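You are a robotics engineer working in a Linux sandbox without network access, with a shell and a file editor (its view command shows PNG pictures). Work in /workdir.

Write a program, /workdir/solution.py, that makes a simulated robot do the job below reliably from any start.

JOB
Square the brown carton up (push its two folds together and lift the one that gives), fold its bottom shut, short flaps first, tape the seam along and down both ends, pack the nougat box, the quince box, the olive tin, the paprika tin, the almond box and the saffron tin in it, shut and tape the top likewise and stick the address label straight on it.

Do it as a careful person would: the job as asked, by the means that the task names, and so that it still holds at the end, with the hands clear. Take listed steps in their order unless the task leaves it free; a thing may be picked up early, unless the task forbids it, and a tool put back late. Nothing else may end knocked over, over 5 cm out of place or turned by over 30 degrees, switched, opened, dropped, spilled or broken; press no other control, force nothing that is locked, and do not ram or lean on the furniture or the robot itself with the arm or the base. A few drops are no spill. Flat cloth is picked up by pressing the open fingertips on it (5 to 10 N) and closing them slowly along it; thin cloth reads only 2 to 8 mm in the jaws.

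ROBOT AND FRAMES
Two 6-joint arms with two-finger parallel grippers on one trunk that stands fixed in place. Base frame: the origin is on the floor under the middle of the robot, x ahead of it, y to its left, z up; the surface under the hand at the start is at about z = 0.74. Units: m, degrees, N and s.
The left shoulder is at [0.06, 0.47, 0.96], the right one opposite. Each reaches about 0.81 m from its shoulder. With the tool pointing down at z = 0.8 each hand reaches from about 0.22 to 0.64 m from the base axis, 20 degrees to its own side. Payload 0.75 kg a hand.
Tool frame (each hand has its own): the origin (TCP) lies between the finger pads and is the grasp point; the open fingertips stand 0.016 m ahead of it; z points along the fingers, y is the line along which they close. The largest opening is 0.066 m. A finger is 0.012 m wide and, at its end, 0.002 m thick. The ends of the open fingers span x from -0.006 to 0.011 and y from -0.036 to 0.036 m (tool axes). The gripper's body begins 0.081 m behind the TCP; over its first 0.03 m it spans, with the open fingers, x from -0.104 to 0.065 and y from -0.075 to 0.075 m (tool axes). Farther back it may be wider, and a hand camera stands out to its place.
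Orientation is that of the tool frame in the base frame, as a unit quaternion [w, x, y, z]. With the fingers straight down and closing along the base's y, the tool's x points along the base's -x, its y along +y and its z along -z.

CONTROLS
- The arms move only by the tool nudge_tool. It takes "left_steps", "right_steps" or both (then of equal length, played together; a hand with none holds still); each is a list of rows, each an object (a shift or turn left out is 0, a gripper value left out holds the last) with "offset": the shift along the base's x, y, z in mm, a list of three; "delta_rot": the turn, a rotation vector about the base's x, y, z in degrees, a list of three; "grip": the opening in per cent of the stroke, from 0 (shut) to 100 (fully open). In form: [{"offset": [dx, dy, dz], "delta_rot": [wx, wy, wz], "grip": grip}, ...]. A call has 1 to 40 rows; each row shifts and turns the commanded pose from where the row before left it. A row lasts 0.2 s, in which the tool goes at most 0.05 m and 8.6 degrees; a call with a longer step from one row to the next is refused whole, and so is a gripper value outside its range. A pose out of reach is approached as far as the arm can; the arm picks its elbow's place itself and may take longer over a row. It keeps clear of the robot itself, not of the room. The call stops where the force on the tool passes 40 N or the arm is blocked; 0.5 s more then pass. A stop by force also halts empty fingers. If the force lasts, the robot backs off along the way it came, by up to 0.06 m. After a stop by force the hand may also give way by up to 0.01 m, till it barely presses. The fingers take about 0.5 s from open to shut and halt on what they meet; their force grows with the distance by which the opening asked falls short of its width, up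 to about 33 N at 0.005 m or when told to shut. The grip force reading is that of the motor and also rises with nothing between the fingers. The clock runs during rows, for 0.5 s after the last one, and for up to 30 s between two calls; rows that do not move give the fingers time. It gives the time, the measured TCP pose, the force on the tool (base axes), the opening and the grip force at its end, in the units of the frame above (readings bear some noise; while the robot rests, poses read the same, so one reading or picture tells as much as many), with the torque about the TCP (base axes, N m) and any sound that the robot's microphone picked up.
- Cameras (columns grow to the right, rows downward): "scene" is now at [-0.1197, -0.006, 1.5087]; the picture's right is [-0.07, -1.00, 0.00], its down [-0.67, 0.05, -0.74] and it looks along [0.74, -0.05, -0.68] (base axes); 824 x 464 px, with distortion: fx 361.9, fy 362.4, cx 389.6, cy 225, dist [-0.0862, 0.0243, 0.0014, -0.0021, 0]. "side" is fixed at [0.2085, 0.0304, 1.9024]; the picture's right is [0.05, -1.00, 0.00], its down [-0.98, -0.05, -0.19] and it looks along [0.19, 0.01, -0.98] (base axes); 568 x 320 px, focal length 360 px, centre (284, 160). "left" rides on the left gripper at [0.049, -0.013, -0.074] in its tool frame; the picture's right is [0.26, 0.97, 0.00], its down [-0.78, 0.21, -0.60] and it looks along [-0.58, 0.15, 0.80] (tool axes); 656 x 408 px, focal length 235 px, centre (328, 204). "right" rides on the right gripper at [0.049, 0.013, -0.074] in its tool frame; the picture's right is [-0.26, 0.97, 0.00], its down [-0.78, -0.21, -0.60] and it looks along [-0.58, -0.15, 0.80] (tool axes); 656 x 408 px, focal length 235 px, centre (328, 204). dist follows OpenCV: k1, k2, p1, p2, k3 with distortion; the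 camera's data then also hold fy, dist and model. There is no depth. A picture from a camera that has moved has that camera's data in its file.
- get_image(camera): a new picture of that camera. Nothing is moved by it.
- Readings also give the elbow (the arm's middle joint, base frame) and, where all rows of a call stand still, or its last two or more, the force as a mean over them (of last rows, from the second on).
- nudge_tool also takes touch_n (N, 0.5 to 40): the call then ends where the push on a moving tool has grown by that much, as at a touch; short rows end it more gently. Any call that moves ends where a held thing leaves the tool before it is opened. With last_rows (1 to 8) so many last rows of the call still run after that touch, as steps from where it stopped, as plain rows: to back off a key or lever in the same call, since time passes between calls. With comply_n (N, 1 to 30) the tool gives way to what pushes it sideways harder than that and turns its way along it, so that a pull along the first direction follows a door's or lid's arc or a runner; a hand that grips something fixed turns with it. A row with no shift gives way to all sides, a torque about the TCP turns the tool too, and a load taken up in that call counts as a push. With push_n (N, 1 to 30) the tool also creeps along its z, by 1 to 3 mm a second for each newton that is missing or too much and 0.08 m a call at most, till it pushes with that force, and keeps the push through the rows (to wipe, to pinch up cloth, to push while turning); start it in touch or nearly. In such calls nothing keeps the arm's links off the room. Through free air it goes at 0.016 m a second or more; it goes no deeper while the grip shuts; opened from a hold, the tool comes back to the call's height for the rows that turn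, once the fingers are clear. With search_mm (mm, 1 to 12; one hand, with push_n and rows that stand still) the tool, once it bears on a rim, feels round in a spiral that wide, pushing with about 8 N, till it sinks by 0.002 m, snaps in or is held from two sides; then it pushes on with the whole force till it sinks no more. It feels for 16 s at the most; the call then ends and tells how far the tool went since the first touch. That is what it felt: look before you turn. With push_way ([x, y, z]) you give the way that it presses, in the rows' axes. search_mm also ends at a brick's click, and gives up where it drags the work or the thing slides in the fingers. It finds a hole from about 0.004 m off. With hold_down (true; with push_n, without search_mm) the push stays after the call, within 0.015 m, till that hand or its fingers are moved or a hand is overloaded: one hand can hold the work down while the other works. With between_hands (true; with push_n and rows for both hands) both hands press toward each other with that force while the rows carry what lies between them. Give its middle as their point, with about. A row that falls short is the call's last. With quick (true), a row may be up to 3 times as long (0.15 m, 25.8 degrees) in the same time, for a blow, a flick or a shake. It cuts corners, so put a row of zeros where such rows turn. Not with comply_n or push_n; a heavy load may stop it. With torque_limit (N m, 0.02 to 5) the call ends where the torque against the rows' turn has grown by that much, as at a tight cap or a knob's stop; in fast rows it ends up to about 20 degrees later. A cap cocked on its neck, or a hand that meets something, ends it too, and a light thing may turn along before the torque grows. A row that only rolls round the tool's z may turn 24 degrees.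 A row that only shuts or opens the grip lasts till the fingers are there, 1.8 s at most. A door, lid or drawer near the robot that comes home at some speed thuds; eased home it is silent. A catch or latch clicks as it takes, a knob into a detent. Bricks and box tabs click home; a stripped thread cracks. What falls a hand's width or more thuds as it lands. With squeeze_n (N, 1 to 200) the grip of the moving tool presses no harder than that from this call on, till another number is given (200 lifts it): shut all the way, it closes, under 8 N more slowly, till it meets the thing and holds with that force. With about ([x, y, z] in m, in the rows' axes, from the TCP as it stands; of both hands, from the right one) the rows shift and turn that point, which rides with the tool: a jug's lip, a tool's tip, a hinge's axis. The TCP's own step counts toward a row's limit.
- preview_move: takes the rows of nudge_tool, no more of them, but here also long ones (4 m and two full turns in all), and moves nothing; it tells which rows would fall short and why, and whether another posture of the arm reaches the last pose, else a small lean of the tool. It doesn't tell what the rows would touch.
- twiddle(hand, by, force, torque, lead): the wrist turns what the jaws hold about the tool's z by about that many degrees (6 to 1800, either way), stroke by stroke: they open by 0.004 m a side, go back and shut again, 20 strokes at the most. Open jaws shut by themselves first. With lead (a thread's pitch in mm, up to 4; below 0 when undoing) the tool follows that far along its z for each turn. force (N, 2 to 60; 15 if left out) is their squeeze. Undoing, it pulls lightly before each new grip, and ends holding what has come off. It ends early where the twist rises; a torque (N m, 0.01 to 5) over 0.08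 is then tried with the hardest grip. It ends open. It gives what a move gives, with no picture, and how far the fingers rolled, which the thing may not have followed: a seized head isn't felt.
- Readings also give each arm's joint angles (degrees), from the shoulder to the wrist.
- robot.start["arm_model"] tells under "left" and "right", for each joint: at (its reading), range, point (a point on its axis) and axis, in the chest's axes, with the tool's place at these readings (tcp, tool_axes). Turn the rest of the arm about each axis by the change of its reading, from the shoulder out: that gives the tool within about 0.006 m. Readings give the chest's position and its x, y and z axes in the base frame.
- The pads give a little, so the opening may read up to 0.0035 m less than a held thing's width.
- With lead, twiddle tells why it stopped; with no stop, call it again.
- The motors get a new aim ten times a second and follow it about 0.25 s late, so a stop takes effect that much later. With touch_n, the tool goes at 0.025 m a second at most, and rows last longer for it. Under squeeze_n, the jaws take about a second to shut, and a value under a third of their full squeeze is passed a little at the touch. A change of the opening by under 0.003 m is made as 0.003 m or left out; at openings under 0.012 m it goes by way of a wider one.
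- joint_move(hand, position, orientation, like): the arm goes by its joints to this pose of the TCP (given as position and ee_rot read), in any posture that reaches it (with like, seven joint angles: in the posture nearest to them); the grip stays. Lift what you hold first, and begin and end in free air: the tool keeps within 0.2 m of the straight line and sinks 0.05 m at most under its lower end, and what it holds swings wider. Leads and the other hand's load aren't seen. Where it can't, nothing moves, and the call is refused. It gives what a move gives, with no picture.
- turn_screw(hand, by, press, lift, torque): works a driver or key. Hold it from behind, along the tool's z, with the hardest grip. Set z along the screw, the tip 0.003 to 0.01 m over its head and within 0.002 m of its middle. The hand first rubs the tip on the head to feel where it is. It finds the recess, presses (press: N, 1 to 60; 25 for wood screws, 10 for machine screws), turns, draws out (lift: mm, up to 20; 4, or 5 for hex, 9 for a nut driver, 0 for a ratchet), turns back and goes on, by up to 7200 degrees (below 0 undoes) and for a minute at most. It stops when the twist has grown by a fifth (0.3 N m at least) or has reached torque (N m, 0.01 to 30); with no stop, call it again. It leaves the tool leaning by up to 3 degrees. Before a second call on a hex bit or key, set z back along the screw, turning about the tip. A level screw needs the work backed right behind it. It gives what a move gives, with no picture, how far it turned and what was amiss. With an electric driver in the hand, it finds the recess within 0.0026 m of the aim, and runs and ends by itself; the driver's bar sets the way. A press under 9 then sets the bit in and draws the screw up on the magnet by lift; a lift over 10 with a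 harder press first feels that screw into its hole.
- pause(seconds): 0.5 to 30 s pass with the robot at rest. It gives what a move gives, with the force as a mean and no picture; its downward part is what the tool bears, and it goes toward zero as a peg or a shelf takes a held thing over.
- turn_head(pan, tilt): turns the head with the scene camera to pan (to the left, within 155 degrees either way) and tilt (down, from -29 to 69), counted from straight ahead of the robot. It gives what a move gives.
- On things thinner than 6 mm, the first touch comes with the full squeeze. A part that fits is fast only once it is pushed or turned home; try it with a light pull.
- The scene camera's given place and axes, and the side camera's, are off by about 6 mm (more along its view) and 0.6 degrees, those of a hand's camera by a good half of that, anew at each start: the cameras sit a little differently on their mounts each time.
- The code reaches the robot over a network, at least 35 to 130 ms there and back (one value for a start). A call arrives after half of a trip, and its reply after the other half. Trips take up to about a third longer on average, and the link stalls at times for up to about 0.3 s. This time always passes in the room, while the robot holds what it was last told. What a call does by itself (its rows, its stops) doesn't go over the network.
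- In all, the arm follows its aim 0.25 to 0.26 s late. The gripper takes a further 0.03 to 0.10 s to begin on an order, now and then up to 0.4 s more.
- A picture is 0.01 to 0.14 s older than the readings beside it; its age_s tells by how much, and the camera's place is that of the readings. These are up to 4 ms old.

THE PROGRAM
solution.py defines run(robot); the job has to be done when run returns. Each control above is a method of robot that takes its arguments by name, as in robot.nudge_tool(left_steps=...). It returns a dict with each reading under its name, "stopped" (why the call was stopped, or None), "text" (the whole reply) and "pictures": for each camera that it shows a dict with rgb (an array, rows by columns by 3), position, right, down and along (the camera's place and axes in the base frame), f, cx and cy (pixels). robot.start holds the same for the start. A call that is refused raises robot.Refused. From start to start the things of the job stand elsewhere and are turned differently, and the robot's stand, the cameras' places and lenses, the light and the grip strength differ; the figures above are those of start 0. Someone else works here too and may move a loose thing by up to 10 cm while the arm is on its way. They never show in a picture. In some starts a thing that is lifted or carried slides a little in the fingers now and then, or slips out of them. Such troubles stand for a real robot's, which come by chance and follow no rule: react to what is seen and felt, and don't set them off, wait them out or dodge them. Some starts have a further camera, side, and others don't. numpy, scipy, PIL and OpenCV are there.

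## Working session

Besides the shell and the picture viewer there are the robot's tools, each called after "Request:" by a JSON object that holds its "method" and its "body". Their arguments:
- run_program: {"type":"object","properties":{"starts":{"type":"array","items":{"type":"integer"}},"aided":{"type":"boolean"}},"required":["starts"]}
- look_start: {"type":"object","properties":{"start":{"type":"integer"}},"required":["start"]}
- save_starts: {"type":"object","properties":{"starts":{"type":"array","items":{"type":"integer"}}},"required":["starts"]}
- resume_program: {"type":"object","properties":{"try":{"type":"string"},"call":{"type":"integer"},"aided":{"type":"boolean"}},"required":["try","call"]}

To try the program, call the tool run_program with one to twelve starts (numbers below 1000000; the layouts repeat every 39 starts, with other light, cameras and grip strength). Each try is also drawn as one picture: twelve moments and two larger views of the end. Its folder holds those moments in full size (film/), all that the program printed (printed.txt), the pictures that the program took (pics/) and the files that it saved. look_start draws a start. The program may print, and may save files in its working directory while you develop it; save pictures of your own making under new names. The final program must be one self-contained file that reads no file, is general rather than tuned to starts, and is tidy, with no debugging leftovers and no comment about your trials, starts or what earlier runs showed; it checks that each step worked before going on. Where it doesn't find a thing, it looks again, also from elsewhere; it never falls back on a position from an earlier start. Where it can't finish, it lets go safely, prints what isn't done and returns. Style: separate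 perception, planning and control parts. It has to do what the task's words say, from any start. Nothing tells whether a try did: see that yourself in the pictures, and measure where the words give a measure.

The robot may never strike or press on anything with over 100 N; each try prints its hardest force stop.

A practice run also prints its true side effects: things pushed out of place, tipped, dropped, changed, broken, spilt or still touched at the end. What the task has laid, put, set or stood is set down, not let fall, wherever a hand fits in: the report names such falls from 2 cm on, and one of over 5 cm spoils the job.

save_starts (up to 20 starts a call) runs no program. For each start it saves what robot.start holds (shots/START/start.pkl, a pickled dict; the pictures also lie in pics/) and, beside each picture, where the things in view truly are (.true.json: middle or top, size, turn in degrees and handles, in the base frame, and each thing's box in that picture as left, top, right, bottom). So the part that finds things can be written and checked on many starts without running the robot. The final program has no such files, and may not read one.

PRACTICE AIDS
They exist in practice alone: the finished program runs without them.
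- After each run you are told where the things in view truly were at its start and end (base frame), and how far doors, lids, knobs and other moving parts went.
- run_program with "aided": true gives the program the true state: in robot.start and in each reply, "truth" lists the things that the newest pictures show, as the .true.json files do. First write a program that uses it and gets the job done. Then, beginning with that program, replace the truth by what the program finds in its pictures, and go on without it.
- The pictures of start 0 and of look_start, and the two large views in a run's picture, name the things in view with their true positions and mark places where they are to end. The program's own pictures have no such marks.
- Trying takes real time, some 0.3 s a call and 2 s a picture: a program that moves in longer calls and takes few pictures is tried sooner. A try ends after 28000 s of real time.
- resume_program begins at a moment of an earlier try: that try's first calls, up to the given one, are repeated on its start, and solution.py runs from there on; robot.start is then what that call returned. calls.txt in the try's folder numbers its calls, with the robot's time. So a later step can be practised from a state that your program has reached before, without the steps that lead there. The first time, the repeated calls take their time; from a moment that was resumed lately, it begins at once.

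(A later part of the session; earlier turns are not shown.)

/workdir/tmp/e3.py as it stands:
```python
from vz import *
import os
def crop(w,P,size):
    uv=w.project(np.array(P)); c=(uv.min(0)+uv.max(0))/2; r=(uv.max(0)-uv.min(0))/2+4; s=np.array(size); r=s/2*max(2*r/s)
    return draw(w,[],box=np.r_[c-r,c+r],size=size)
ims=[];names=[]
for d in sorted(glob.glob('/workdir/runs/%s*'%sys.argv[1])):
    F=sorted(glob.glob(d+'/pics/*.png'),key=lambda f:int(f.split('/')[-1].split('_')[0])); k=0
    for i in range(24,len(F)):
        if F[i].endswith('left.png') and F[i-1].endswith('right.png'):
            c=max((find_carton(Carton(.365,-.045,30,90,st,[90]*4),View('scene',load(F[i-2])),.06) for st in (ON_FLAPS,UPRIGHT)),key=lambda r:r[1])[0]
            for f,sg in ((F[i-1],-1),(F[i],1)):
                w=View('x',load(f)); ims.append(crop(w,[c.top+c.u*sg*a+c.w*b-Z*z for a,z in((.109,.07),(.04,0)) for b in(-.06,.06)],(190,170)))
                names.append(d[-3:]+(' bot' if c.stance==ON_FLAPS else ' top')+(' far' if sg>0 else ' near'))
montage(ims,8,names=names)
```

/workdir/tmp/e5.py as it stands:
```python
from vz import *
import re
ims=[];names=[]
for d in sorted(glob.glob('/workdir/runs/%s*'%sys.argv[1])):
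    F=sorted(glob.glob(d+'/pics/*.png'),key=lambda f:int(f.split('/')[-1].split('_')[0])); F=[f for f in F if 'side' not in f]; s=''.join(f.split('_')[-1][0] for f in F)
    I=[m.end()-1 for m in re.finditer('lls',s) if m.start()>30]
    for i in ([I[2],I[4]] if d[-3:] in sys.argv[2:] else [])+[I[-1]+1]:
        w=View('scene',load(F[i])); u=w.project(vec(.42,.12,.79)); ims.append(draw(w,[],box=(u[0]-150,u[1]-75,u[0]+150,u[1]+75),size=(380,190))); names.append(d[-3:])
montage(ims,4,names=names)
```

Request:
{"method": "run_program", "body": {"starts": [673,638,651,629,664,635,667,654,602,600,645,678]}}

```text
start 673: the program ran to its end; ended at 1162 s after 557 calls; force stops 0; side effects: none; picture: runs/148_start673/film.png
truly, at the start (base frame, m): brown carton middle [0.476, 0.007, 0.742], turned -95.0 degrees; nougat box middle [0.507, 0.211, 0.762], turned -171.0 degrees; brown carton inside top [0.434, 0.011, 0.813], turned -95.0 degrees; quince box middle [0.545, 0.298, 0.767], turned -171.0 degrees; olive tin middle [0.443, 0.281, 0.765], turned -171.0 degrees; paprika tin middle [0.542, 0.379, 0.77], turned -171.0 degrees; almond box middle [0.43, 0.36, 0.768], turned -171.0 degrees; saffron tin middle [0.475, 0.432, 0.762], turned -171.0 degrees; address label middle [0.488, -0.485, 0.815], turned -115.0 degrees; brown carton back bottom flap middle [0.38, -0.125, 0.751], turned to 0.0 degrees (shut 90.0, open 0.0); goods board middle [0.491, 0.309, 0.745], turned -171.0 degrees; brown carton front bottom flap middle [0.392, 0.015, 0.742], turned to 0.0 degrees (shut 90.0, open 0.0); brown carton left bottom flap middle [0.399, 0.049, 0.748], turned to 0.0 degrees (shut 90.0, open 0.0); brown carton back wall middle [0.463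, -0.132, 0.751], turned to 178.0 degrees (shut 90.0, open 0.0); brown carton left wall middle [0.479, 0.042, 0.748], turned to 2.0 degrees (shut 90.0, open 0.0); brown carton back top flap middle [0.547, -0.14, 0.751], turned to 0.0 degrees (shut 90.0, open 0.0)
truly, at the end (base frame, m): brown carton middle [0.335, 0.015, 0.79], turned 29.0 degrees; nougat box middle [0.422, -0.021, 0.759], turned -60.0 degrees; quince box middle [0.383, -0.072, 0.76], turned -62.0 degrees; olive tin middle [0.308, -0.053, 0.762], turned -60.0 degrees; paprika tin middle [0.351, -0.011, 0.763], turned -62.0 degrees; almond box middle [0.384, -0.077, 0.795], turned -63.0 degrees; saffron tin middle [0.349, -0.009, 0.795], turned -61.0 degrees; address label middle [0.388, -0.078, 0.84], turned -62.0 degrees; label feeder middle [0.522, -0.501, 0.777], turned -115.0 degrees; green tape gun middle [0.449, -0.306, 0.769], turned 0.0 degrees; goods board middle [0.491, 0.309, 0.745], turned -171.0 degrees
truly, parts that move: brown carton back bottom flap turns from 90 (shut) to 0 (open) degrees: 0 at the start, -9.6 to 90.7 on the way, 90 at the end; brown carton front bottom flap turns from 90 (shut) to 0 (open) degrees: 0 at the start, -1.9 to 90.6 on the way, 90 at the end; brown carton left bottom flap turns from 90 (shut) to 0 (open) degrees: 0 at the start, 0 to 139 on the way, 89.7 at the end; brown carton back wall turns from 90 (shut) to 0 (open) degrees: 178 at the start, 45 to 178 on the way, 90.4 at the end; brown carton left wall turns from 90 (shut) to 0 (open) degrees: 2 at the start, 2 to 135 on the way, 89.6 at the end; brown carton back top flap turns from 90 (shut) to 0 (open) degrees: 0 at the start, -126.2 to 90.7 on the way, 90.5 at the end; brown carton left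 top flap turns from 90 (shut) to 0 (open) degrees: 0 at the start, 0 to 139.1 on the way, 92.5 at the end; brown carton front top flap turns from 90 (shut) to 0 (open) degrees: 0 at the start, -121.6 to 90.6 on the way, 90.5 at the end

start 638: the program ran to its end; ended at 1108 s after 531 calls; force stops 0; side effects: none; picture: runs/148_start638/film.png
truly, at the start (base frame, m): brown carton middle [0.46, 0.067, 0.742], turned -98.0 degrees; nougat box middle [0.54, 0.489, 0.762], turned -28.0 degrees; brown carton inside top [0.418, 0.073, 0.813], turned -98.0 degrees; quince box middle [0.456, 0.443, 0.767], turned -28.0 degrees; olive tin middle [0.547, 0.394, 0.765], turned -28.0 degrees; paprika tin middle [0.409, 0.378, 0.77], turned -28.0 degrees; almond box middle [0.509, 0.323, 0.768], turned -28.0 degrees; saffron tin middle [0.429, 0.294, 0.762], turned -28.0 degrees; address label middle [0.517, -0.44, 0.815], turned -121.0 degrees; brown carton back bottom flap middle [0.358, -0.06, 0.751], turned to 0.0 degrees (shut 90.0, open 0.0); brown carton back wall middle [0.441, -0.072, 0.751], turned to 178.0 degrees (shut 90.0, open 0.0); brown carton front bottom flap middle [0.377, 0.078, 0.742], turned to 0.0 degrees (shut 90.0, open 0.0); goods board middle [0.492, 0.401, 0.745], turned -28.0 degrees; brown carton left bottom flap middle [0.385, 0.112, 0.748], turned to 0.0 degrees (shut 90.0, open 0.0); brown carton back top flap middle [0.524, -0.083, 0.751], turned to 0.0 degrees (shut 90.0, open 0.0); brown carton left wall middle [0.465, 0.102, 0.748], turned to 2.0 degrees (shut 90.0, open 0.0)
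truly, at the end (base frame, m): brown carton middle [0.335, 0.018, 0.79], turned 30.0 degrees; nougat box middle [0.423, -0.018, 0.759], turned -63.0 degrees; brown carton inside top [0.371, -0.044, 0.748], turned 30.0 degrees; quince box middle [0.385, -0.067, 0.76], turned 119.0 degrees; olive tin middle [0.311, -0.056, 0.762], turned -61.0 degrees; almond box middle [0.386, -0.071, 0.795], turned -60.0 degrees; saffron tin middle [0.354, -0.006, 0.795], turned -60.0 degrees; address label middle [0.395, -0.071, 0.84], turned -60.0 degrees; label feeder middle [0.55, -0.46, 0.777], turned -121.0 degrees; goods board middle [0.492, 0.401, 0.745], turned -28.0 degrees; green tape gun middle [0.542, -0.256, 0.769], turned 19.0 degrees
truly, parts that move: brown carton back bottom flap turns from 90 (shut) to 0 (open) degrees: 0 at the start, -10.3 to 90.4 on the way, 90 at the end; brown carton back wall turns from 90 (shut) to 0 (open) degrees: 178 at the start, 45 to 178 on the way, 91 at the end; brown carton front bottom flap turns from 90 (shut) to 0 (open) degrees: 0 at the start, -2.2 to 90.4 on the way, 90 at the end; brown carton left bottom flap turns from 90 (shut) to 0 (open) degrees: 0 at the start, 0 to 142.4 on the way, 89.7 at the end; brown carton back top flap turns from 90 (shut) to 0 (open) degrees: 0 at the start, -128.5 to 90.5 on the way, 90.4 at the end; brown carton left wall turns from 90 (shut) to 0 (open) degrees: 2 at the start, 2 to 135 on the way, 89 at the end; brown carton left top flap turns from 90 (shut) to 0 (open) degrees: 0 at the start, 0 to 138.9 on the way, 91.4 at the end; brown carton front top flap turns from 90 (shut) to 0 (open) degrees: 0 at the start, -121.1 to 90.6 on the way, 90.4 at the end

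start 651: the program ran to its end; ended at 1156 s after 549 calls; force stops 0; side effects: none; picture: runs/148_start651/film.png
truly, at the start (base frame, m): nougat box middle [0.587, 0.325, 0.762], turned -128.0 degrees; brown carton inside top [0.412, 0.089, 0.813], turned -116.0 degrees; quince box middle [0.556, 0.415, 0.767], turned -128.0 degrees; olive tin middle [0.492, 0.334, 0.765], turned -128.0 degrees; paprika tin middle [0.499, 0.473, 0.77], turned -128.0 degrees; almond box middle [0.429, 0.383, 0.768], turned -128.0 degrees; saffron tin middle [0.414, 0.467, 0.762], turned -128.0 degrees; address label middle [0.504, -0.504, 0.815], turned -96.0 degrees; brown carton back bottom flap middle [0.313, -0.019, 0.751], turned to 0.0 degrees (shut 90.0, open 0.0); brown carton back wall middle [0.389, -0.055, 0.751], turned to 178.0 degrees (shut 90.0, open 0.0); brown carton front bottom flap middle [0.374, 0.107, 0.742], turned to 0.0 degrees (shut 90.0, open 0.0); brown carton left bottom flap middle [0.393, 0.137, 0.748], turned to 0.0 degrees (shut 90.0, open 0.0); goods board middle [0.508, 0.387, 0.745], turned -128.0 degrees; brown carton left wall middle [0.465, 0.102, 0.748], turned to 2.0 degrees (shut 90.0, open 0.0); brown carton back top flap middle [0.464, -0.092, 0.751], turned to 0.0 degrees (shut 90.0, open 0.0); brown carton front top flap middle [0.525, 0.034, 0.742], turned to 0.0 degrees (shut 90.0, open 0.0)
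truly, at the end (base frame, m): brown carton middle [0.334, 0.016, 0.79], turned 29.0 degrees; nougat box middle [0.424, -0.02, 0.759], turned 118.0 degrees; brown carton inside top [0.368, -0.047, 0.748], turned 29.0 degrees; quince box middle [0.383, -0.07, 0.76], turned 117.0 degrees; olive tin middle [0.305, -0.054, 0.762], turned 116.0 degrees; paprika tin middle [0.349, -0.009, 0.763], turned -60.0 degrees; almond box middle [0.386, -0.072, 0.795], turned 119.0 degrees; saffron tin middle [0.35, -0.007, 0.795], turned -61.0 degrees; address label middle [0.389, -0.077, 0.84], turned -61.0 degrees; label feeder middle [0.541, -0.508, 0.777], turned -96.0 degrees; goods board middle [0.508, 0.387, 0.745], turned -128.0 degrees; green tape gun middle [0.459, -0.313, 0.769], turned 14.0 degrees
truly, parts that move: brown carton back bottom flap turns from 90 (shut) to 0 (open) degrees: 0 at the start, -9.5 to 90.7 on the way, 90 at the end; brown carton back wall turns from 90 (shut) to 0 (open) degrees: 178 at the start, 45 to 178 on the way, 90.4 at the end; brown carton front bottom flap turns from 90 (shut) to 0 (open) degrees: 0 at the start, -1.9 to 90.7 on the way, 90 at the end; brown carton left bottom flap turns from 90 (shut) to 0 (open) degrees: 0 at the start, 0 to 140.2 on the way, 89.7 at the end; brown carton left wall turns from 90 (shut) to 0 (open) degrees: 2 at the start, 2 to 135 on the way, 89.6 at the end; brown carton back top flap turns from 90 (shut) to 0 (open) degrees: 0 at the start, -123.2 to 90.6 on the way, 90.5 at the end; brown carton front top flap turns from 90 (shut) to 0 (open) degrees: 0 at the start, -123.7 to 90.6 on the way, 90.5 at the end; brown carton left top flap turns from 90 (shut) to 0 (open) degrees: 0 at the start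, 0 to 139.4 on the way, 92.4 at the end

start 629: the program ran to its end; ended at 1096 s after 541 calls; force stops 0; side effects: none; picture: runs/148_start629/film.png
truly, at the start (base frame, m): brown carton middle [0.439, 0.016, 0.742], turned -106.0 degrees; nougat box middle [0.361, 0.262, 0.762], turned 131.0 degrees; brown carton inside top [0.399, 0.028, 0.813], turned -106.0 degrees; quince box middle [0.455, 0.275, 0.767], turned 131.0 degrees; olive tin middle [0.387, 0.354, 0.765], turned 131.0 degrees; paprika tin middle [0.522, 0.321, 0.77], turned 131.0 degrees; almond box middle [0.447, 0.406, 0.768], turned 131.0 degrees; saffron tin middle [0.533, 0.406, 0.762], turned 131.0 degrees; address label middle [0.38, -0.476, 0.815], turned -87.0 degrees; brown carton back bottom flap middle [0.32, -0.095, 0.751], turned to 0.0 degrees (shut 90.0, open 0.0); brown carton back wall middle [0.401, -0.118, 0.751], turned to 178.0 degrees (shut 90.0, open 0.0); goods board middle [0.436, 0.328, 0.745], turned 131.0 degrees; brown carton front bottom flap middle [0.359, 0.039, 0.742], turned to 0.0 degrees (shut 90.0, open 0.0); brown carton back top flap middle [0.481, -0.141, 0.751], turned to 0.0 degrees (shut 90.0, open 0.0); brown carton left bottom flap middle [0.372, 0.072, 0.748], turned to 0.0 degrees (shut 90.0, open 0.0); brown carton left wall middle [0.449, 0.05, 0.748], turned to 2.0 degrees (shut 90.0, open 0.0)
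truly, at the end (base frame, m): brown carton middle [0.336, 0.02, 0.79], turned 30.0 degrees; nougat box middle [0.423, -0.013, 0.759], turned -60.0 degrees; brown carton inside top [0.372, -0.042, 0.748], turned 30.0 degrees; paprika tin middle [0.352, -0.004, 0.763], turned -62.0 degrees; almond box middle [0.389, -0.065, 0.795], turned -60.0 degrees; saffron tin middle [0.351, 0.0, 0.795], turned -60.0 degrees; address label middle [0.39, -0.074, 0.84], turned -61.0 degrees; label feeder middle [0.418, -0.475, 0.777], turned -87.0 degrees; green tape gun middle [0.416, -0.304, 0.769], turned -3.0 degrees; goods board middle [0.436, 0.328, 0.745], turned 131.0 degrees
truly, parts that move: brown carton back bottom flap turns from 90 (shut) to 0 (open) degrees: 0 at the start, -10.2 to 90.7 on the way, 90 at the end; brown carton back wall turns from 90 (shut) to 0 (open) degrees: 178 at the start, 45 to 178 on the way, 90.1 at the end; brown carton front bottom flap turns from 90 (shut) to 0 (open) degrees: 0 at the start, -1.6 to 90.7 on the way, 90 at the end; brown carton back top flap turns from 90 (shut) to 0 (open) degrees: 0 at the start, -125.4 to 90.9 on the way, 90.7 at the end; brown carton left bottom flap turns from 90 (shut) to 0 (open) degrees: 0 at the start, 0 to 141 on the way, 89.7 at the end; brown carton left wall turns from 90 (shut) to 0 (open) degrees: 2 at the start, 2 to 135 on the way, 89.9 at the end; brown carton front top flap turns from 90 (shut) to 0 (open) degrees: 0 at the start, -123.1 to 90.9 on the way, 90.7 at the end; brown carton left top flap turns from 90 (shut) to 0 (open) degrees: 0 at the start, 0 to 139.3 on the way, 95.5 at the end

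start 664: the program ran to its end; ended at 1120 s after 544 calls; force stops 0; side effects: none; picture: runs/148_start664/film.png
truly, at the start (base frame, m): nougat box middle [0.57, 0.378, 0.762], turned -73.0 degrees; brown carton inside top [0.434, 0.067, 0.813], turned -118.0 degrees; quince box middle [0.478, 0.404, 0.767], turned -73.0 degrees; olive tin middle [0.509, 0.305, 0.765], turned -73.0 degrees; paprika tin middle [0.399, 0.39, 0.77], turned -73.0 degrees; almond box middle [0.432, 0.281, 0.768], turned -73.0 degrees; saffron tin middle [0.354, 0.317, 0.762], turned -73.0 degrees; address label middle [0.423, -0.495, 0.815], turned -110.0 degrees; goods board middle [0.474, 0.349, 0.745], turned -73.0 degrees; brown carton left bottom flap middle [0.417, 0.116, 0.748], turned to 0.0 degrees (shut 90.0, open 0.0); brown carton back bottom flap middle [0.332, -0.037, 0.751], turned to 0.0 degrees (shut 90.0, open 0.0); brown carton front bottom flap middle [0.397, 0.086, 0.742], turned to 0.0 degrees (shut 90.0, open 0.0); brown carton back wall middle [0.406, -0.076, 0.751], turned to 178.0 degrees (shut 90.0, open 0.0); brown carton left wall middle [0.488, 0.078, 0.748], turned to 2.0 degrees (shut 90.0, open 0.0); brown carton back top flap middle [0.48, -0.116, 0.751], turned to 0.0 degrees (shut 90.0, open 0.0); brown carton left top flap middle [0.558, 0.041, 0.748], turned to 0.0 degrees (shut 90.0, open 0.0)
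truly, at the end (base frame, m): brown carton middle [0.331, 0.018, 0.79], turned 29.0 degrees; nougat box middle [0.42, -0.018, 0.759], turned -63.0 degrees; quince box middle [0.379, -0.068, 0.76], turned -61.0 degrees; olive tin middle [0.303, -0.047, 0.762], turned 121.0 degrees; almond box middle [0.379, -0.071, 0.795], turned -61.0 degrees; saffron tin middle [0.343, -0.004, 0.795], turned 121.0 degrees; address label middle [0.378, -0.072, 0.84], turned -64.0 degrees; label feeder middle [0.458, -0.508, 0.777], turned -110.0 degrees; goods board middle [0.474, 0.349, 0.745], turned -73.0 degrees; green tape gun middle [0.457, -0.295, 0.769], turned 6.0 degrees
truly, parts that move: brown carton left bottom flap turns from 90 (shut) to 0 (open) degrees: 0 at the start, 0 to 139.1 on the way, 89.7 at the end; brown carton back bottom flap turns from 90 (shut) to 0 (open) degrees: 0 at the start, -8.9 to 90.7 on the way, 90 at the end; brown carton front bottom flap turns from 90 (shut) to 0 (open) degrees: 0 at the start, -1.3 to 90.6 on the way, 90 at the end; brown carton back wall turns from 90 (shut) to 0 (open) degrees: 178 at the start, 45 to 178 on the way, 90.6 at the end; brown carton left wall turns from 90 (shut) to 0 (open) degrees: 2 at the start, 2 to 135 on the way, 89.4 at the end; brown carton back top flap turns from 90 (shut) to 0 (open) degrees: 0 at the start, -122.3 to 90.8 on the way, 90.6 at the end; brown carton left top flap turns from 90 (shut) to 0 (open) degrees: 0 at the start, 0 to 139.6 on the way, 93.5 at the end; brown carton front top flap turns from 90 (shut) to 0 (open) degrees: 0 at the start, -125.9 to 90.7 on the way, 90.6 at the end

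start 635: the program ran to its end; ended at 1257 s after 599 calls; force stops 0; side effects: none; picture: runs/148_start635/film.png
truly, at the start (base frame, m): brown carton middle [0.439, 0.079, 0.742], turned -80.0 degrees; nougat box middle [0.552, 0.312, 0.762], turned -96.0 degrees; brown carton inside top [0.398, 0.071, 0.813], turned -80.0 degrees; quince box middle [0.479, 0.373, 0.767], turned -96.0 degrees; olive tin middle [0.467, 0.269, 0.765], turned -96.0 degrees; paprika tin middle [0.4, 0.392, 0.77], turned -96.0 degrees; almond box middle [0.388, 0.278, 0.768], turned -96.0 degrees; saffron tin middle [0.33, 0.342, 0.762], turned -96.0 degrees; address label middle [0.473, -0.434, 0.815], turned -95.0 degrees; brown carton back bottom flap middle [0.382, -0.074, 0.751], turned to 0.0 degrees (shut 90.0, open 0.0); brown carton front bottom flap middle [0.357, 0.064, 0.742], turned to 0.0 degrees (shut 90.0, open 0.0); brown carton back wall middle [0.464, -0.059, 0.751], turned to 178.0 degrees (shut 90.0, open 0.0); brown carton left bottom flap middle [0.354, 0.099, 0.748], turned to 0.0 degrees (shut 90.0, open 0.0); brown carton left wall middle [0.433, 0.113, 0.748], turned to 2.0 degrees (shut 90.0, open 0.0); goods board middle [0.453, 0.323, 0.745], turned -96.0 degrees; brown carton back top flap middle [0.547, -0.044, 0.751], turned to 0.0 degrees (shut 90.0, open 0.0)
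truly, at the end (base frame, m): brown carton middle [0.335, 0.019, 0.79], turned 29.0 degrees; nougat box middle [0.421, -0.02, 0.759], turned -61.0 degrees; quince box middle [0.384, -0.07, 0.76], turned 118.0 degrees; olive tin middle [0.309, -0.055, 0.762], turned -62.0 degrees; paprika tin middle [0.347, -0.01, 0.763], turned -61.0 degrees; almond box middle [0.384, -0.073, 0.795], turned -60.0 degrees; saffron tin middle [0.347, -0.01, 0.795], turned 119.0 degrees; address label middle [0.385, -0.073, 0.84], turned -61.0 degrees; label feeder middle [0.511, -0.438, 0.777], turned -95.0 degrees; goods board middle [0.453, 0.323, 0.745], turned -96.0 degrees; green tape gun middle [0.466, -0.251, 0.769], turned -1.0 degrees
truly, parts that move: brown carton back bottom flap turns from 90 (shut) to 0 (open) degrees: 0 at the start, -10.1 to 90.9 on the way, 90 at the end; brown carton front bottom flap turns from 90 (shut) to 0 (open) degrees: 0 at the start, -1.4 to 90.9 on the way, 90 at the end; brown carton back wall turns from 90 (shut) to 0 (open) degrees: 178 at the start, 45 to 178 on the way, 90.1 at the end; brown carton left bottom flap turns from 90 (shut) to 0 (open) degrees: 0 at the start, 0 to 140.8 on the way, 89.7 at the end; brown carton left wall turns from 90 (shut) to 0 (open) degrees: 2 at the start, 2 to 135 on the way, 89.9 at the end; brown carton back top flap turns from 90 (shut) to 0 (open) degrees: 0 at the start, -126.9 to 90.7 on the way, 90.6 at the end; brown carton front top flap turns from 90 (shut) to 0 (open) degrees: 0 at the start, -122.9 to 90.7 on the way, 90.6 at the end; brown carton left top flap turns from 90 (shut) to 0 (open) degrees: 0 at the start, -0.6 to 138.9 on the way, 93.7 at the end

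start 667: the program ran to its end; ended at 1195 s after 575 calls; force stops 0; side effects: none; picture: runs/148_start667/film.png
truly, at the start (base frame, m): brown carton middle [0.457, -0.043, 0.742], turned -86.0 degrees; nougat box middle [0.488, 0.174, 0.762], turned -157.0 degrees; brown carton inside top [0.415, -0.046, 0.813], turned -86.0 degrees; quince box middle [0.505, 0.267, 0.767], turned -157.0 degrees; olive tin middle [0.41, 0.227, 0.765], turned -157.0 degrees; paprika tin middle [0.484, 0.345, 0.77], turned -157.0 degrees; almond box middle [0.379, 0.301, 0.768], turned -157.0 degrees; saffron tin middle [0.407, 0.382, 0.762], turned -157.0 degrees; address label middle [0.416, -0.535, 0.815], turned -108.0 degrees; brown carton front bottom flap middle [0.373, -0.049, 0.742], turned to 0.0 degrees (shut 90.0, open 0.0); brown carton left bottom flap middle [0.374, -0.013, 0.748], turned to 0.0 degrees (shut 90.0, open 0.0); brown carton back bottom flap middle [0.382, -0.188, 0.751], turned to 0.0 degrees (shut 90.0, open 0.0); brown carton left wall middle [0.454, -0.008, 0.748], turned to 2.0 degrees (shut 90.0, open 0.0); brown carton back wall middle [0.466, -0.183, 0.751], turned to 178.0 degrees (shut 90.0, open 0.0); goods board middle [0.45, 0.266, 0.745], turned -157.0 degrees; brown carton left top flap middle [0.534, -0.003, 0.748], turned to 0.0 degrees (shut 90.0, open 0.0)
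truly, at the end (base frame, m): brown carton middle [0.33, 0.018, 0.79], turned 29.0 degrees; nougat box middle [0.418, -0.022, 0.759], turned -63.0 degrees; brown carton inside top [0.365, -0.045, 0.748], turned 29.0 degrees; quince box middle [0.378, -0.071, 0.76], turned -61.0 degrees; olive tin middle [0.304, -0.051, 0.762], turned -64.0 degrees; paprika tin middle [0.343, -0.011, 0.763], turned -62.0 degrees; almond box middle [0.378, -0.071, 0.795], turned -61.0 degrees; saffron tin middle [0.347, -0.011, 0.795], turned 117.0 degrees; address label middle [0.385, -0.078, 0.84], turned -63.0 degrees; label feeder middle [0.452, -0.546, 0.777], turned -108.0 degrees; green tape gun middle [0.452, -0.354, 0.769], turned -8.0 degrees; goods board middle [0.45, 0.266, 0.745], turned -157.0 degrees
truly, parts that move: brown carton front bottom flap turns from 90 (shut) to 0 (open) degrees: 0 at the start, -1.4 to 90.7 on the way, 90 at the end; brown carton left bottom flap turns from 90 (shut) to 0 (open) degrees: 0 at the start, 0 to 139.9 on the way, 89.7 at the end; brown carton back bottom flap turns from 90 (shut) to 0 (open) degrees: 0 at the start, -9.4 to 90.7 on the way, 90 at the end; brown carton left wall turns from 90 (shut) to 0 (open) degrees: 2 at the start, 2 to 135 on the way, 89.5 at the end; brown carton back wall turns from 90 (shut) to 0 (open) degrees: 178 at the start, 45 to 178 on the way, 90.5 at the end; brown carton left top flap turns from 90 (shut) to 0 (open) degrees: 0 at the start, 0 to 139.1 on the way, 92.8 at the end; brown carton front top flap turns from 90 (shut) to 0 (open) degrees: 0 at the start, -121.8 to 90.7 on the way, 90.5 at the end; brown carton back top flap turns from 90 (shut) to 0 (open) degrees: 0 at the start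, -126.8 to 90.7 on the way, 90.5 at the end

start 654: the program ran to its end; ended at 1085 s after 558 calls; force stops 0; side effects: none; picture: runs/148_start654/film.png
truly, at the start (base frame, m): nougat box middle [0.422, 0.376, 0.762], turned 100.0 degrees; brown carton inside top [0.382, 0.04, 0.813], turned -87.0 degrees; quince box middle [0.51, 0.339, 0.767], turned 100.0 degrees; olive tin middle [0.491, 0.442, 0.765], turned 100.0 degrees; paprika tin middle [0.591, 0.344, 0.77], turned 100.0 degrees; almond box middle [0.57, 0.456, 0.768], turned 100.0 degrees; saffron tin middle [0.643, 0.411, 0.762], turned 100.0 degrees; address label middle [0.529, -0.506, 0.815], turned -99.0 degrees; brown carton back bottom flap middle [0.347, -0.102, 0.751], turned to 0.0 degrees (shut 90.0, open 0.0); brown carton front bottom flap middle [0.34, 0.038, 0.742], turned to 0.0 degrees (shut 90.0, open 0.0); brown carton left bottom flap middle [0.342, 0.073, 0.748], turned to 0.0 degrees (shut 90.0, open 0.0); brown carton back wall middle [0.431, -0.098, 0.751], turned to 178.0 degrees (shut 90.0, open 0.0); brown carton left wall middle [0.422, 0.077, 0.748], turned to 2.0 degrees (shut 90.0, open 0.0); brown carton back top flap middle [0.515, -0.094, 0.751], turned to 0.0 degrees (shut 90.0, open 0.0); brown carton front top flap middle [0.508, 0.046, 0.742], turned to 0.0 degrees (shut 90.0, open 0.0); brown carton left top flap middle [0.502, 0.081, 0.748], turned to 0.0 degrees (shut 90.0, open 0.0)
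truly, at the end (base frame, m): brown carton middle [0.331, 0.016, 0.79], turned 30.0 degrees; nougat box middle [0.419, -0.022, 0.759], turned 118.0 degrees; brown carton inside top [0.366, -0.047, 0.748], turned 30.0 degrees; quince box middle [0.381, -0.074, 0.76], turned 120.0 degrees; olive tin middle [0.305, -0.055, 0.762], turned -61.0 degrees; paprika tin middle [0.347, -0.013, 0.763], turned 119.0 degrees; almond box middle [0.38, -0.074, 0.795], turned -61.0 degrees; saffron tin middle [0.344, -0.008, 0.795], turned 120.0 degrees; address label middle [0.385, -0.079, 0.84], turned -61.0 degrees; label feeder middle [0.567, -0.512, 0.777], turned -99.0 degrees; goods board middle [0.52, 0.394, 0.745], turned 100.0 degrees; green tape gun middle [0.495, -0.307, 0.769], turned 3.0 degrees
truly, parts that move: brown carton back bottom flap turns from 90 (shut) to 0 (open) degrees: 0 at the start, -9.8 to 90.7 on the way, 90 at the end; brown carton front bottom flap turns from 90 (shut) to 0 (open) degrees: 0 at the start, -2.8 to 90.7 on the way, 90 at the end; brown carton left bottom flap turns from 90 (shut) to 0 (open) degrees: 0 at the start, 0 to 143.1 on the way, 89.7 at the end; brown carton back wall turns from 90 (shut) to 0 (open) degrees: 178 at the start, 45 to 178 on the way, 90.1 at the end; brown carton left wall turns from 90 (shut) to 0 (open) degrees: 2 at the start, 2 to 135 on the way, 89.9 at the end; brown carton back top flap turns from 90 (shut) to 0 (open) degrees: 0 at the start, -125.5 to 91 on the way, 90.8 at the end; brown carton front top flap turns from 90 (shut) to 0 (open) degrees: 0 at the start, -122.2 to 91 on the way, 90.8 at the end; brown carton left top flap turns from 90 (shut) to 0 (open) degrees: 0 at the start, 0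 to 138.7 on the way, 96.7 at the end

start 602: the program ran to its end; ended at 1154 s after 582 calls; force stops 0; side effects: none; picture: runs/148_start602/film.png
truly, at the start (base frame, m): brown carton middle [0.406, 0.068, 0.742], turned -90.0 degrees; nougat box middle [0.415, 0.449, 0.762], turned 79.0 degrees; brown carton inside top [0.363, 0.068, 0.813], turned -90.0 degrees; quince box middle [0.484, 0.383, 0.767], turned 79.0 degrees; olive tin middle [0.503, 0.485, 0.765], turned 79.0 degrees; paprika tin middle [0.56, 0.358, 0.77], turned 79.0 degrees; almond box middle [0.582, 0.469, 0.768], turned 79.0 degrees; saffron tin middle [0.634, 0.401, 0.762], turned 79.0 degrees; address label middle [0.437, -0.415, 0.815], turned -90.0 degrees; brown carton back bottom flap middle [0.322, -0.072, 0.751], turned to 0.0 degrees (shut 90.0, open 0.0); brown carton front bottom flap middle [0.322, 0.068, 0.742], turned to 0.0 degrees (shut 90.0, open 0.0); brown carton left bottom flap middle [0.326, 0.103, 0.748], turned to 0.0 degrees (shut 90.0, open 0.0); brown carton back wall middle [0.405, -0.072, 0.751], turned to 178.0 degrees (shut 90.0, open 0.0); brown carton left wall middle [0.406, 0.103, 0.748], turned to 2.0 degrees (shut 90.0, open 0.0); brown carton back top flap middle [0.489, -0.072, 0.751], turned to 0.0 degrees (shut 90.0, open 0.0); brown carton front top flap middle [0.489, 0.068, 0.742], turned to 0.0 degrees (shut 90.0, open 0.0)
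truly, at the end (base frame, m): brown carton middle [0.334, 0.019, 0.79], turned 29.0 degrees; nougat box middle [0.421, -0.018, 0.759], turned 120.0 degrees; brown carton inside top [0.37, -0.043, 0.748], turned 29.0 degrees; quince box middle [0.384, -0.072, 0.76], turned 120.0 degrees; olive tin middle [0.311, -0.054, 0.762], turned -58.0 degrees; paprika tin middle [0.352, -0.004, 0.763], turned -59.0 degrees; almond box middle [0.384, -0.069, 0.795], turned -61.0 degrees; saffron tin middle [0.353, -0.014, 0.795], turned 120.0 degrees; address label middle [0.39, -0.073, 0.84], turned -59.0 degrees; label feeder middle [0.475, -0.415, 0.777], turned -90.0 degrees; goods board middle [0.513, 0.43, 0.745], turned 79.0 degrees; green tape gun middle [0.429, -0.264, 0.769], turned -2.0 degrees
truly, parts that move: brown carton back bottom flap turns from 90 (shut) to 0 (open) degrees: 0 at the start, -10 to 90.8 on the way, 90 at the end; brown carton front bottom flap turns from 90 (shut) to 0 (open) degrees: 0 at the start, -2.6 to 90.9 on the way, 90 at the end; brown carton left bottom flap turns from 90 (shut) to 0 (open) degrees: 0 at the start, 0 to 138.1 on the way, 89.7 at the end; brown carton back wall turns from 90 (shut) to 0 (open) degrees: 178 at the start, 45 to 178 on the way, 90.2 at the end; brown carton left wall turns from 90 (shut) to 0 (open) degrees: 2 at the start, 2 to 135 on the way, 89.8 at the end; brown carton back top flap turns from 90 (shut) to 0 (open) degrees: 0 at the start, -129.4 to 90.7 on the way, 90.6 at the end; brown carton front top flap turns from 90 (shut) to 0 (open) degrees: 0 at the start, -120.3 to 90.7 on the way, 90.6 at the end; brown carton left top flap turns from 90 (shut) to 0 (open) degrees: 0 at the start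, 0 to 139.1 on the way, 93.7 at the end

start 600: the program ran to its end; ended at 1264 s after 617 calls; force stops 0; side effects: none; picture: runs/148_start600/film.png
truly, at the start (base frame, m): brown carton middle [0.382, 0.17, 0.742], turned -70.0 degrees; nougat box middle [0.626, 0.5, 0.762], turned -95.0 degrees; brown carton inside top [0.343, 0.156, 0.813], turned -70.0 degrees; quince box middle [0.552, 0.559, 0.767], turned -95.0 degrees; olive tin middle [0.542, 0.455, 0.765], turned -95.0 degrees; paprika tin middle [0.473, 0.576, 0.77], turned -95.0 degrees; almond box middle [0.462, 0.463, 0.768], turned -95.0 degrees; saffron tin middle [0.404, 0.526, 0.762], turned -95.0 degrees; address label middle [0.452, -0.326, 0.815], turned -112.0 degrees; brown carton back bottom flap middle [0.351, 0.01, 0.751], turned to 0.0 degrees (shut 90.0, open 0.0); brown carton back wall middle [0.43, 0.038, 0.751], turned to 178.0 degrees (shut 90.0, open 0.0); brown carton front bottom flap middle [0.304, 0.142, 0.742], turned to 0.0 degrees (shut 90.0, open 0.0); brown carton left bottom flap middle [0.295, 0.176, 0.748], turned to 0.0 degrees (shut 90.0, open 0.0); green tape gun middle [0.423, -0.158, 0.769], turned 2.0 degrees; brown carton left wall middle [0.371, 0.203, 0.748], turned to 2.0 degrees (shut 90.0, open 0.0); brown carton back top flap middle [0.509, 0.067, 0.751], turned to 0.0 degrees (shut 90.0, open 0.0)
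truly, at the end (base frame, m): brown carton middle [0.313, 0.098, 0.79], turned 32.0 degrees; nougat box middle [0.404, 0.061, 0.759], turned 122.0 degrees; brown carton inside top [0.351, 0.037, 0.748], turned 32.0 degrees; quince box middle [0.368, 0.008, 0.76], turned 121.0 degrees; olive tin middle [0.29, 0.024, 0.762], turned -61.0 degrees; paprika tin middle [0.331, 0.07, 0.763], turned 123.0 degrees; almond box middle [0.368, 0.011, 0.795], turned 122.0 degrees; saffron tin middle [0.328, 0.072, 0.795], turned -57.0 degrees; address label middle [0.374, 0.007, 0.84], turned -58.0 degrees; label feeder middle [0.488, -0.34, 0.777], turned -112.0 degrees; goods board middle [0.527, 0.509, 0.745], turned -95.0 degrees; green tape gun middle [0.421, -0.154, 0.769], turned 2.0 degrees
truly, parts that move: brown carton back bottom flap turns from 90 (shut) to 0 (open) degrees: 0 at the start, -9.4 to 90.5 on the way, 90 at the end; brown carton back wall turns from 90 (shut) to 0 (open) degrees: 178 at the start, 45 to 178 on the way, 90.7 at the end; brown carton front bottom flap turns from 90 (shut) to 0 (open) degrees: 0 at the start, -1.5 to 90.5 on the way, 90 at the end; brown carton left bottom flap turns from 90 (shut) to 0 (open) degrees: 0 at the start, 0 to 141.9 on the way, 89.7 at the end; brown carton left wall turns from 90 (shut) to 0 (open) degrees: 2 at the start, 2 to 135 on the way, 89.3 at the end; brown carton back top flap turns from 90 (shut) to 0 (open) degrees: 0 at the start, -122.7 to 90.5 on the way, 90.4 at the end; brown carton left top flap turns from 90 (shut) to 0 (open) degrees: 0 at the start, -0.7 to 139.4 on the way, 91 at the end; brown carton front top flap turns from 90 (shut) to 0 (open) degrees: 0 at the start, -123.5 to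 90.5 on the way, 90.4 at the end

start 645: the program ran to its end; ended at 1051 s after 523 calls; force stops 0; side effects: none; picture: runs/148_start645/film.png
truly, at the start (base frame, m): brown carton middle [0.433, 0.027, 0.742], turned -82.0 degrees; nougat box middle [0.494, 0.258, 0.762], turned 168.0 degrees; brown carton inside top [0.391, 0.021, 0.813], turned -82.0 degrees; quince box middle [0.562, 0.325, 0.767], turned 168.0 degrees; olive tin middle [0.46, 0.347, 0.765], turned 168.0 degrees; paprika tin middle [0.589, 0.401, 0.77], turned 168.0 degrees; almond box middle [0.477, 0.426, 0.768], turned 168.0 degrees; saffron tin middle [0.547, 0.476, 0.762], turned 168.0 degrees; address label middle [0.419, -0.497, 0.815], turned -66.0 degrees; brown carton back bottom flap middle [0.371, -0.124, 0.751], turned to 0.0 degrees (shut 90.0, open 0.0); brown carton front bottom flap middle [0.35, 0.015, 0.742], turned to 0.0 degrees (shut 90.0, open 0.0); brown carton left bottom flap middle [0.349, 0.05, 0.748], turned to 0.0 degrees (shut 90.0, open 0.0); brown carton back wall middle [0.454, -0.111, 0.751], turned to 178.0 degrees (shut 90.0, open 0.0); brown carton left wall middle [0.428, 0.062, 0.748], turned to 2.0 degrees (shut 90.0, open 0.0); goods board middle [0.516, 0.356, 0.745], turned 168.0 degrees; brown carton back top flap middle [0.537, -0.099, 0.751], turned to 0.0 degrees (shut 90.0, open 0.0)
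truly, at the end (base frame, m): brown carton middle [0.329, 0.021, 0.79], turned 30.0 degrees; nougat box middle [0.424, -0.015, 0.759], turned -59.0 degrees; brown carton inside top [0.365, -0.041, 0.748], turned 30.0 degrees; quince box middle [0.382, -0.069, 0.76], turned 119.0 degrees; olive tin middle [0.304, -0.048, 0.762], turned -66.0 degrees; paprika tin middle [0.344, -0.007, 0.763], turned 120.0 degrees; almond box middle [0.38, -0.065, 0.795], turned 120.0 degrees; saffron tin middle [0.346, -0.006, 0.795], turned 121.0 degrees; address label middle [0.383, -0.074, 0.84], turned -59.0 degrees; label feeder middle [0.454, -0.481, 0.777], turned -66.0 degrees; green tape gun middle [0.486, -0.297, 0.769], turned 0.0 degrees; goods board middle [0.516, 0.356, 0.745], turned 168.0 degrees
truly, parts that move: brown carton back bottom flap turns from 90 (shut) to 0 (open) degrees: 0 at the start, -9.8 to 90.8 on the way, 90 at the end; brown carton front bottom flap turns from 90 (shut) to 0 (open) degrees: 0 at the start, -1.3 to 90.8 on the way, 90 at the end; brown carton left bottom flap turns from 90 (shut) to 0 (open) degrees: 0 at the start, 0 to 138.5 on the way, 89.7 at the end; brown carton back wall turns from 90 (shut) to 0 (open) degrees: 178 at the start, 45 to 178 on the way, 90.2 at the end; brown carton left wall turns from 90 (shut) to 0 (open) degrees: 2 at the start, 2 to 135 on the way, 89.8 at the end; brown carton back top flap turns from 90 (shut) to 0 (open) degrees: 0 at the start, -124.2 to 90.8 on the way, 90.7 at the end; brown carton left top flap turns from 90 (shut) to 0 (open) degrees: 0 at the start, 0 to 138.4 on the way, 94.6 at the end; brown carton front top flap turns from 90 (shut) to 0 (open) degrees: 0 at the start,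 -123.9 to 90.8 on the way, 90.7 at the end

start 678: the program ran to its end; ended at 1302 s after 655 calls; force stops 0; side effects: none; picture: runs/148_start678/film.png
truly, at the start (base frame, m): brown carton middle [0.383, 0.17, 0.742], turned -70.0 degrees; nougat box middle [0.626, 0.499, 0.762], turned -95.0 degrees; brown carton inside top [0.343, 0.156, 0.813], turned -70.0 degrees; quince box middle [0.552, 0.559, 0.767], turned -95.0 degrees; olive tin middle [0.542, 0.455, 0.765], turned -95.0 degrees; paprika tin middle [0.473, 0.576, 0.77], turned -95.0 degrees; almond box middle [0.462, 0.463, 0.768], turned -95.0 degrees; saffron tin middle [0.404, 0.525, 0.762], turned -95.0 degrees; address label middle [0.452, -0.326, 0.815], turned -112.0 degrees; brown carton back bottom flap middle [0.351, 0.01, 0.751], turned to 0.0 degrees (shut 90.0, open 0.0); brown carton back wall middle [0.43, 0.038, 0.751], turned to 178.0 degrees (shut 90.0, open 0.0); brown carton front bottom flap middle [0.304, 0.142, 0.742], turned to 0.0 degrees (shut 90.0, open 0.0); brown carton left bottom flap middle [0.295, 0.176, 0.748], turned to 0.0 degrees (shut 90.0, open 0.0); green tape gun middle [0.423, -0.159, 0.769], turned 2.0 degrees; brown carton left wall middle [0.371, 0.203, 0.748], turned to 2.0 degrees (shut 90.0, open 0.0); brown carton back top flap middle [0.509, 0.066, 0.751], turned to 0.0 degrees (shut 90.0, open 0.0)
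truly, at the end (base frame, m): brown carton middle [0.332, 0.101, 0.79], turned 30.0 degrees; nougat box middle [0.421, 0.061, 0.759], turned 118.0 degrees; brown carton inside top [0.367, 0.038, 0.748], turned 30.0 degrees; quince box middle [0.383, 0.01, 0.76], turned 118.0 degrees; olive tin middle [0.308, 0.026, 0.762], turned -62.0 degrees; paprika tin middle [0.349, 0.073, 0.764], turned 119.0 degrees; almond box middle [0.384, 0.013, 0.795], turned -60.0 degrees; saffron tin middle [0.347, 0.075, 0.795], turned -61.0 degrees; address label middle [0.386, 0.008, 0.84], turned -60.0 degrees; label feeder middle [0.487, -0.34, 0.777], turned -112.0 degrees; goods board middle [0.527, 0.509, 0.745], turned -95.0 degrees; green tape gun middle [0.425, -0.158, 0.769], turned 1.0 degrees
truly, parts that move: brown carton back bottom flap turns from 90 (shut) to 0 (open) degrees: 0 at the start, -9 to 90.6 on the way, 90 at the end; brown carton back wall turns from 90 (shut) to 0 (open) degrees: 178 at the start, 45 to 178 on the way, 90.4 at the end; brown carton front bottom flap turns from 90 (shut) to 0 (open) degrees: 0 at the start, -2.9 to 90.6 on the way, 90 at the end; brown carton left bottom flap turns from 90 (shut) to 0 (open) degrees: 0 at the start, 0 to 138.8 on the way, 89.7 at the end; brown carton left wall turns from 90 (shut) to 0 (open) degrees: 2 at the start, 2 to 135 on the way, 89.6 at the end; brown carton back top flap turns from 90 (shut) to 0 (open) degrees: 0 at the start, -129.4 to 90.6 on the way, 90.5 at the end; brown carton left top flap turns from 90 (shut) to 0 (open) degrees: 0 at the start, 0 to 139.2 on the way, 91.6 at the end; brown carton front top flap turns from 90 (shut) to 0 (open) degrees: 0 at the start, -123.8 to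 90.6 on the way, 90.5 at the end
```

```bash
cd /workdir && cp solution.py /tmp/final_5333fdb6.py; rm -rf /tmp/src_ctx26a; cp -r src /tmp/src_ctx26a; export PYTHONPATH=dev:tmp:$PYTHONPATH OMP_NUM_THREADS=1; for d in runs/148_*; do echo $d: $(cat $d/printed.txt); ls $d/pics | grep png | sort -n | sed 's/.*_\(.\)[a-z]*.png/\1/' | tr -d '\n'; echo; done; python3 tmp/e5.py 148 && cp tmp/a.png tmp/a5.png; python3 tmp/e4.py 148 && cp tmp/a.png tmp/a4.png; python3 tmp/e3.py 148 && cp tmp/a.png tmp/a3.png
```

```text
runs/148_start600:
lrsssllllllllrrrrrrrrssrsrssssssssssssssssssssssssssssssssssrssrlssssssssllsllslllsllslllslllssssssssssssssssssrssrlrrssssssr
runs/148_start602:
lrsssllllllllrrrrrrrrssrssssssssssssssssssssssssssssrssrlssssssssllsllllslslslssrsllsllsllsllsllslllsssssssssssssssssssssrssrlrrsss
runs/148_start629:
lrsssllllllllrrrrrrrrssrsssssssssssssssssssssssssssrssrlssssssssssllsllsllsllsllsllssssssssssssssssssssssssrssrlrrsss
runs/148_start635:
lrsssllllllllrrrrrrrrssrsssssssssssssssssssssssssssssssssssrssrlssssssssllsllsllsllslllsllllsllssssssssssssssssssssrssrlrrsss
runs/148_start638:
lrsssllllllllrrrrrrrrssrssssssssssssssssssssssssssrssrlssssssssllsllssllllslllsllslllslllssssssssssssssssssssrssrlrrsss
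runs/148_start645:
lrsssllllllllrrrrrrrrssrssssssssssssssssssssssssssrssrlssssssssllsllsllsllsllslllssssssssssssssssssssrssrlrrsss
runs/148_start651:
lrsssllllllllrrrrrrrrssrsssssssssssssssssssssssssssrssrlssssssssssllsllsllsllllsllsllsllsssssssssssssssssssssssrssrlrrsss
runs/148_start654:
lrsssllllllllrrrrrrrrssrssssssssssssssssssssssssssrssrlssssssssllsllslllsllslllslllssllllssssssssssssssssssssrssrlrrsss
runs/148_start664:
lrsssllllllllrrrrrrrrssrssssssssssssssssssssssssssrssrlssssssssssllsllsllsllsllsllssssssssssssssssssssrssrlrrsss
runs/148_start667:
lrsssllllllllrrrrrrrrssrsssssssssssssssssssssssssssssssssrssrlssssssssllsllsllsllsllsllsssssssssssssssssssssssrssrlrrsss
runs/148_start673:
lrsssllllllllrrrrrrrrssllrsssssssssssssssssssssssssssrssrlssssssssllsllsllsllsllsllsssssssssssssssssssssssrssrlrrsss
runs/148_start678:
lrsssllllllllrrrrrrrrsslrsrsssssssssssssssssssssssssssssssssssrssrlssssssssllsllslllsllslllsllsssssssssssssssssssssrssrlrrssssssssr
```

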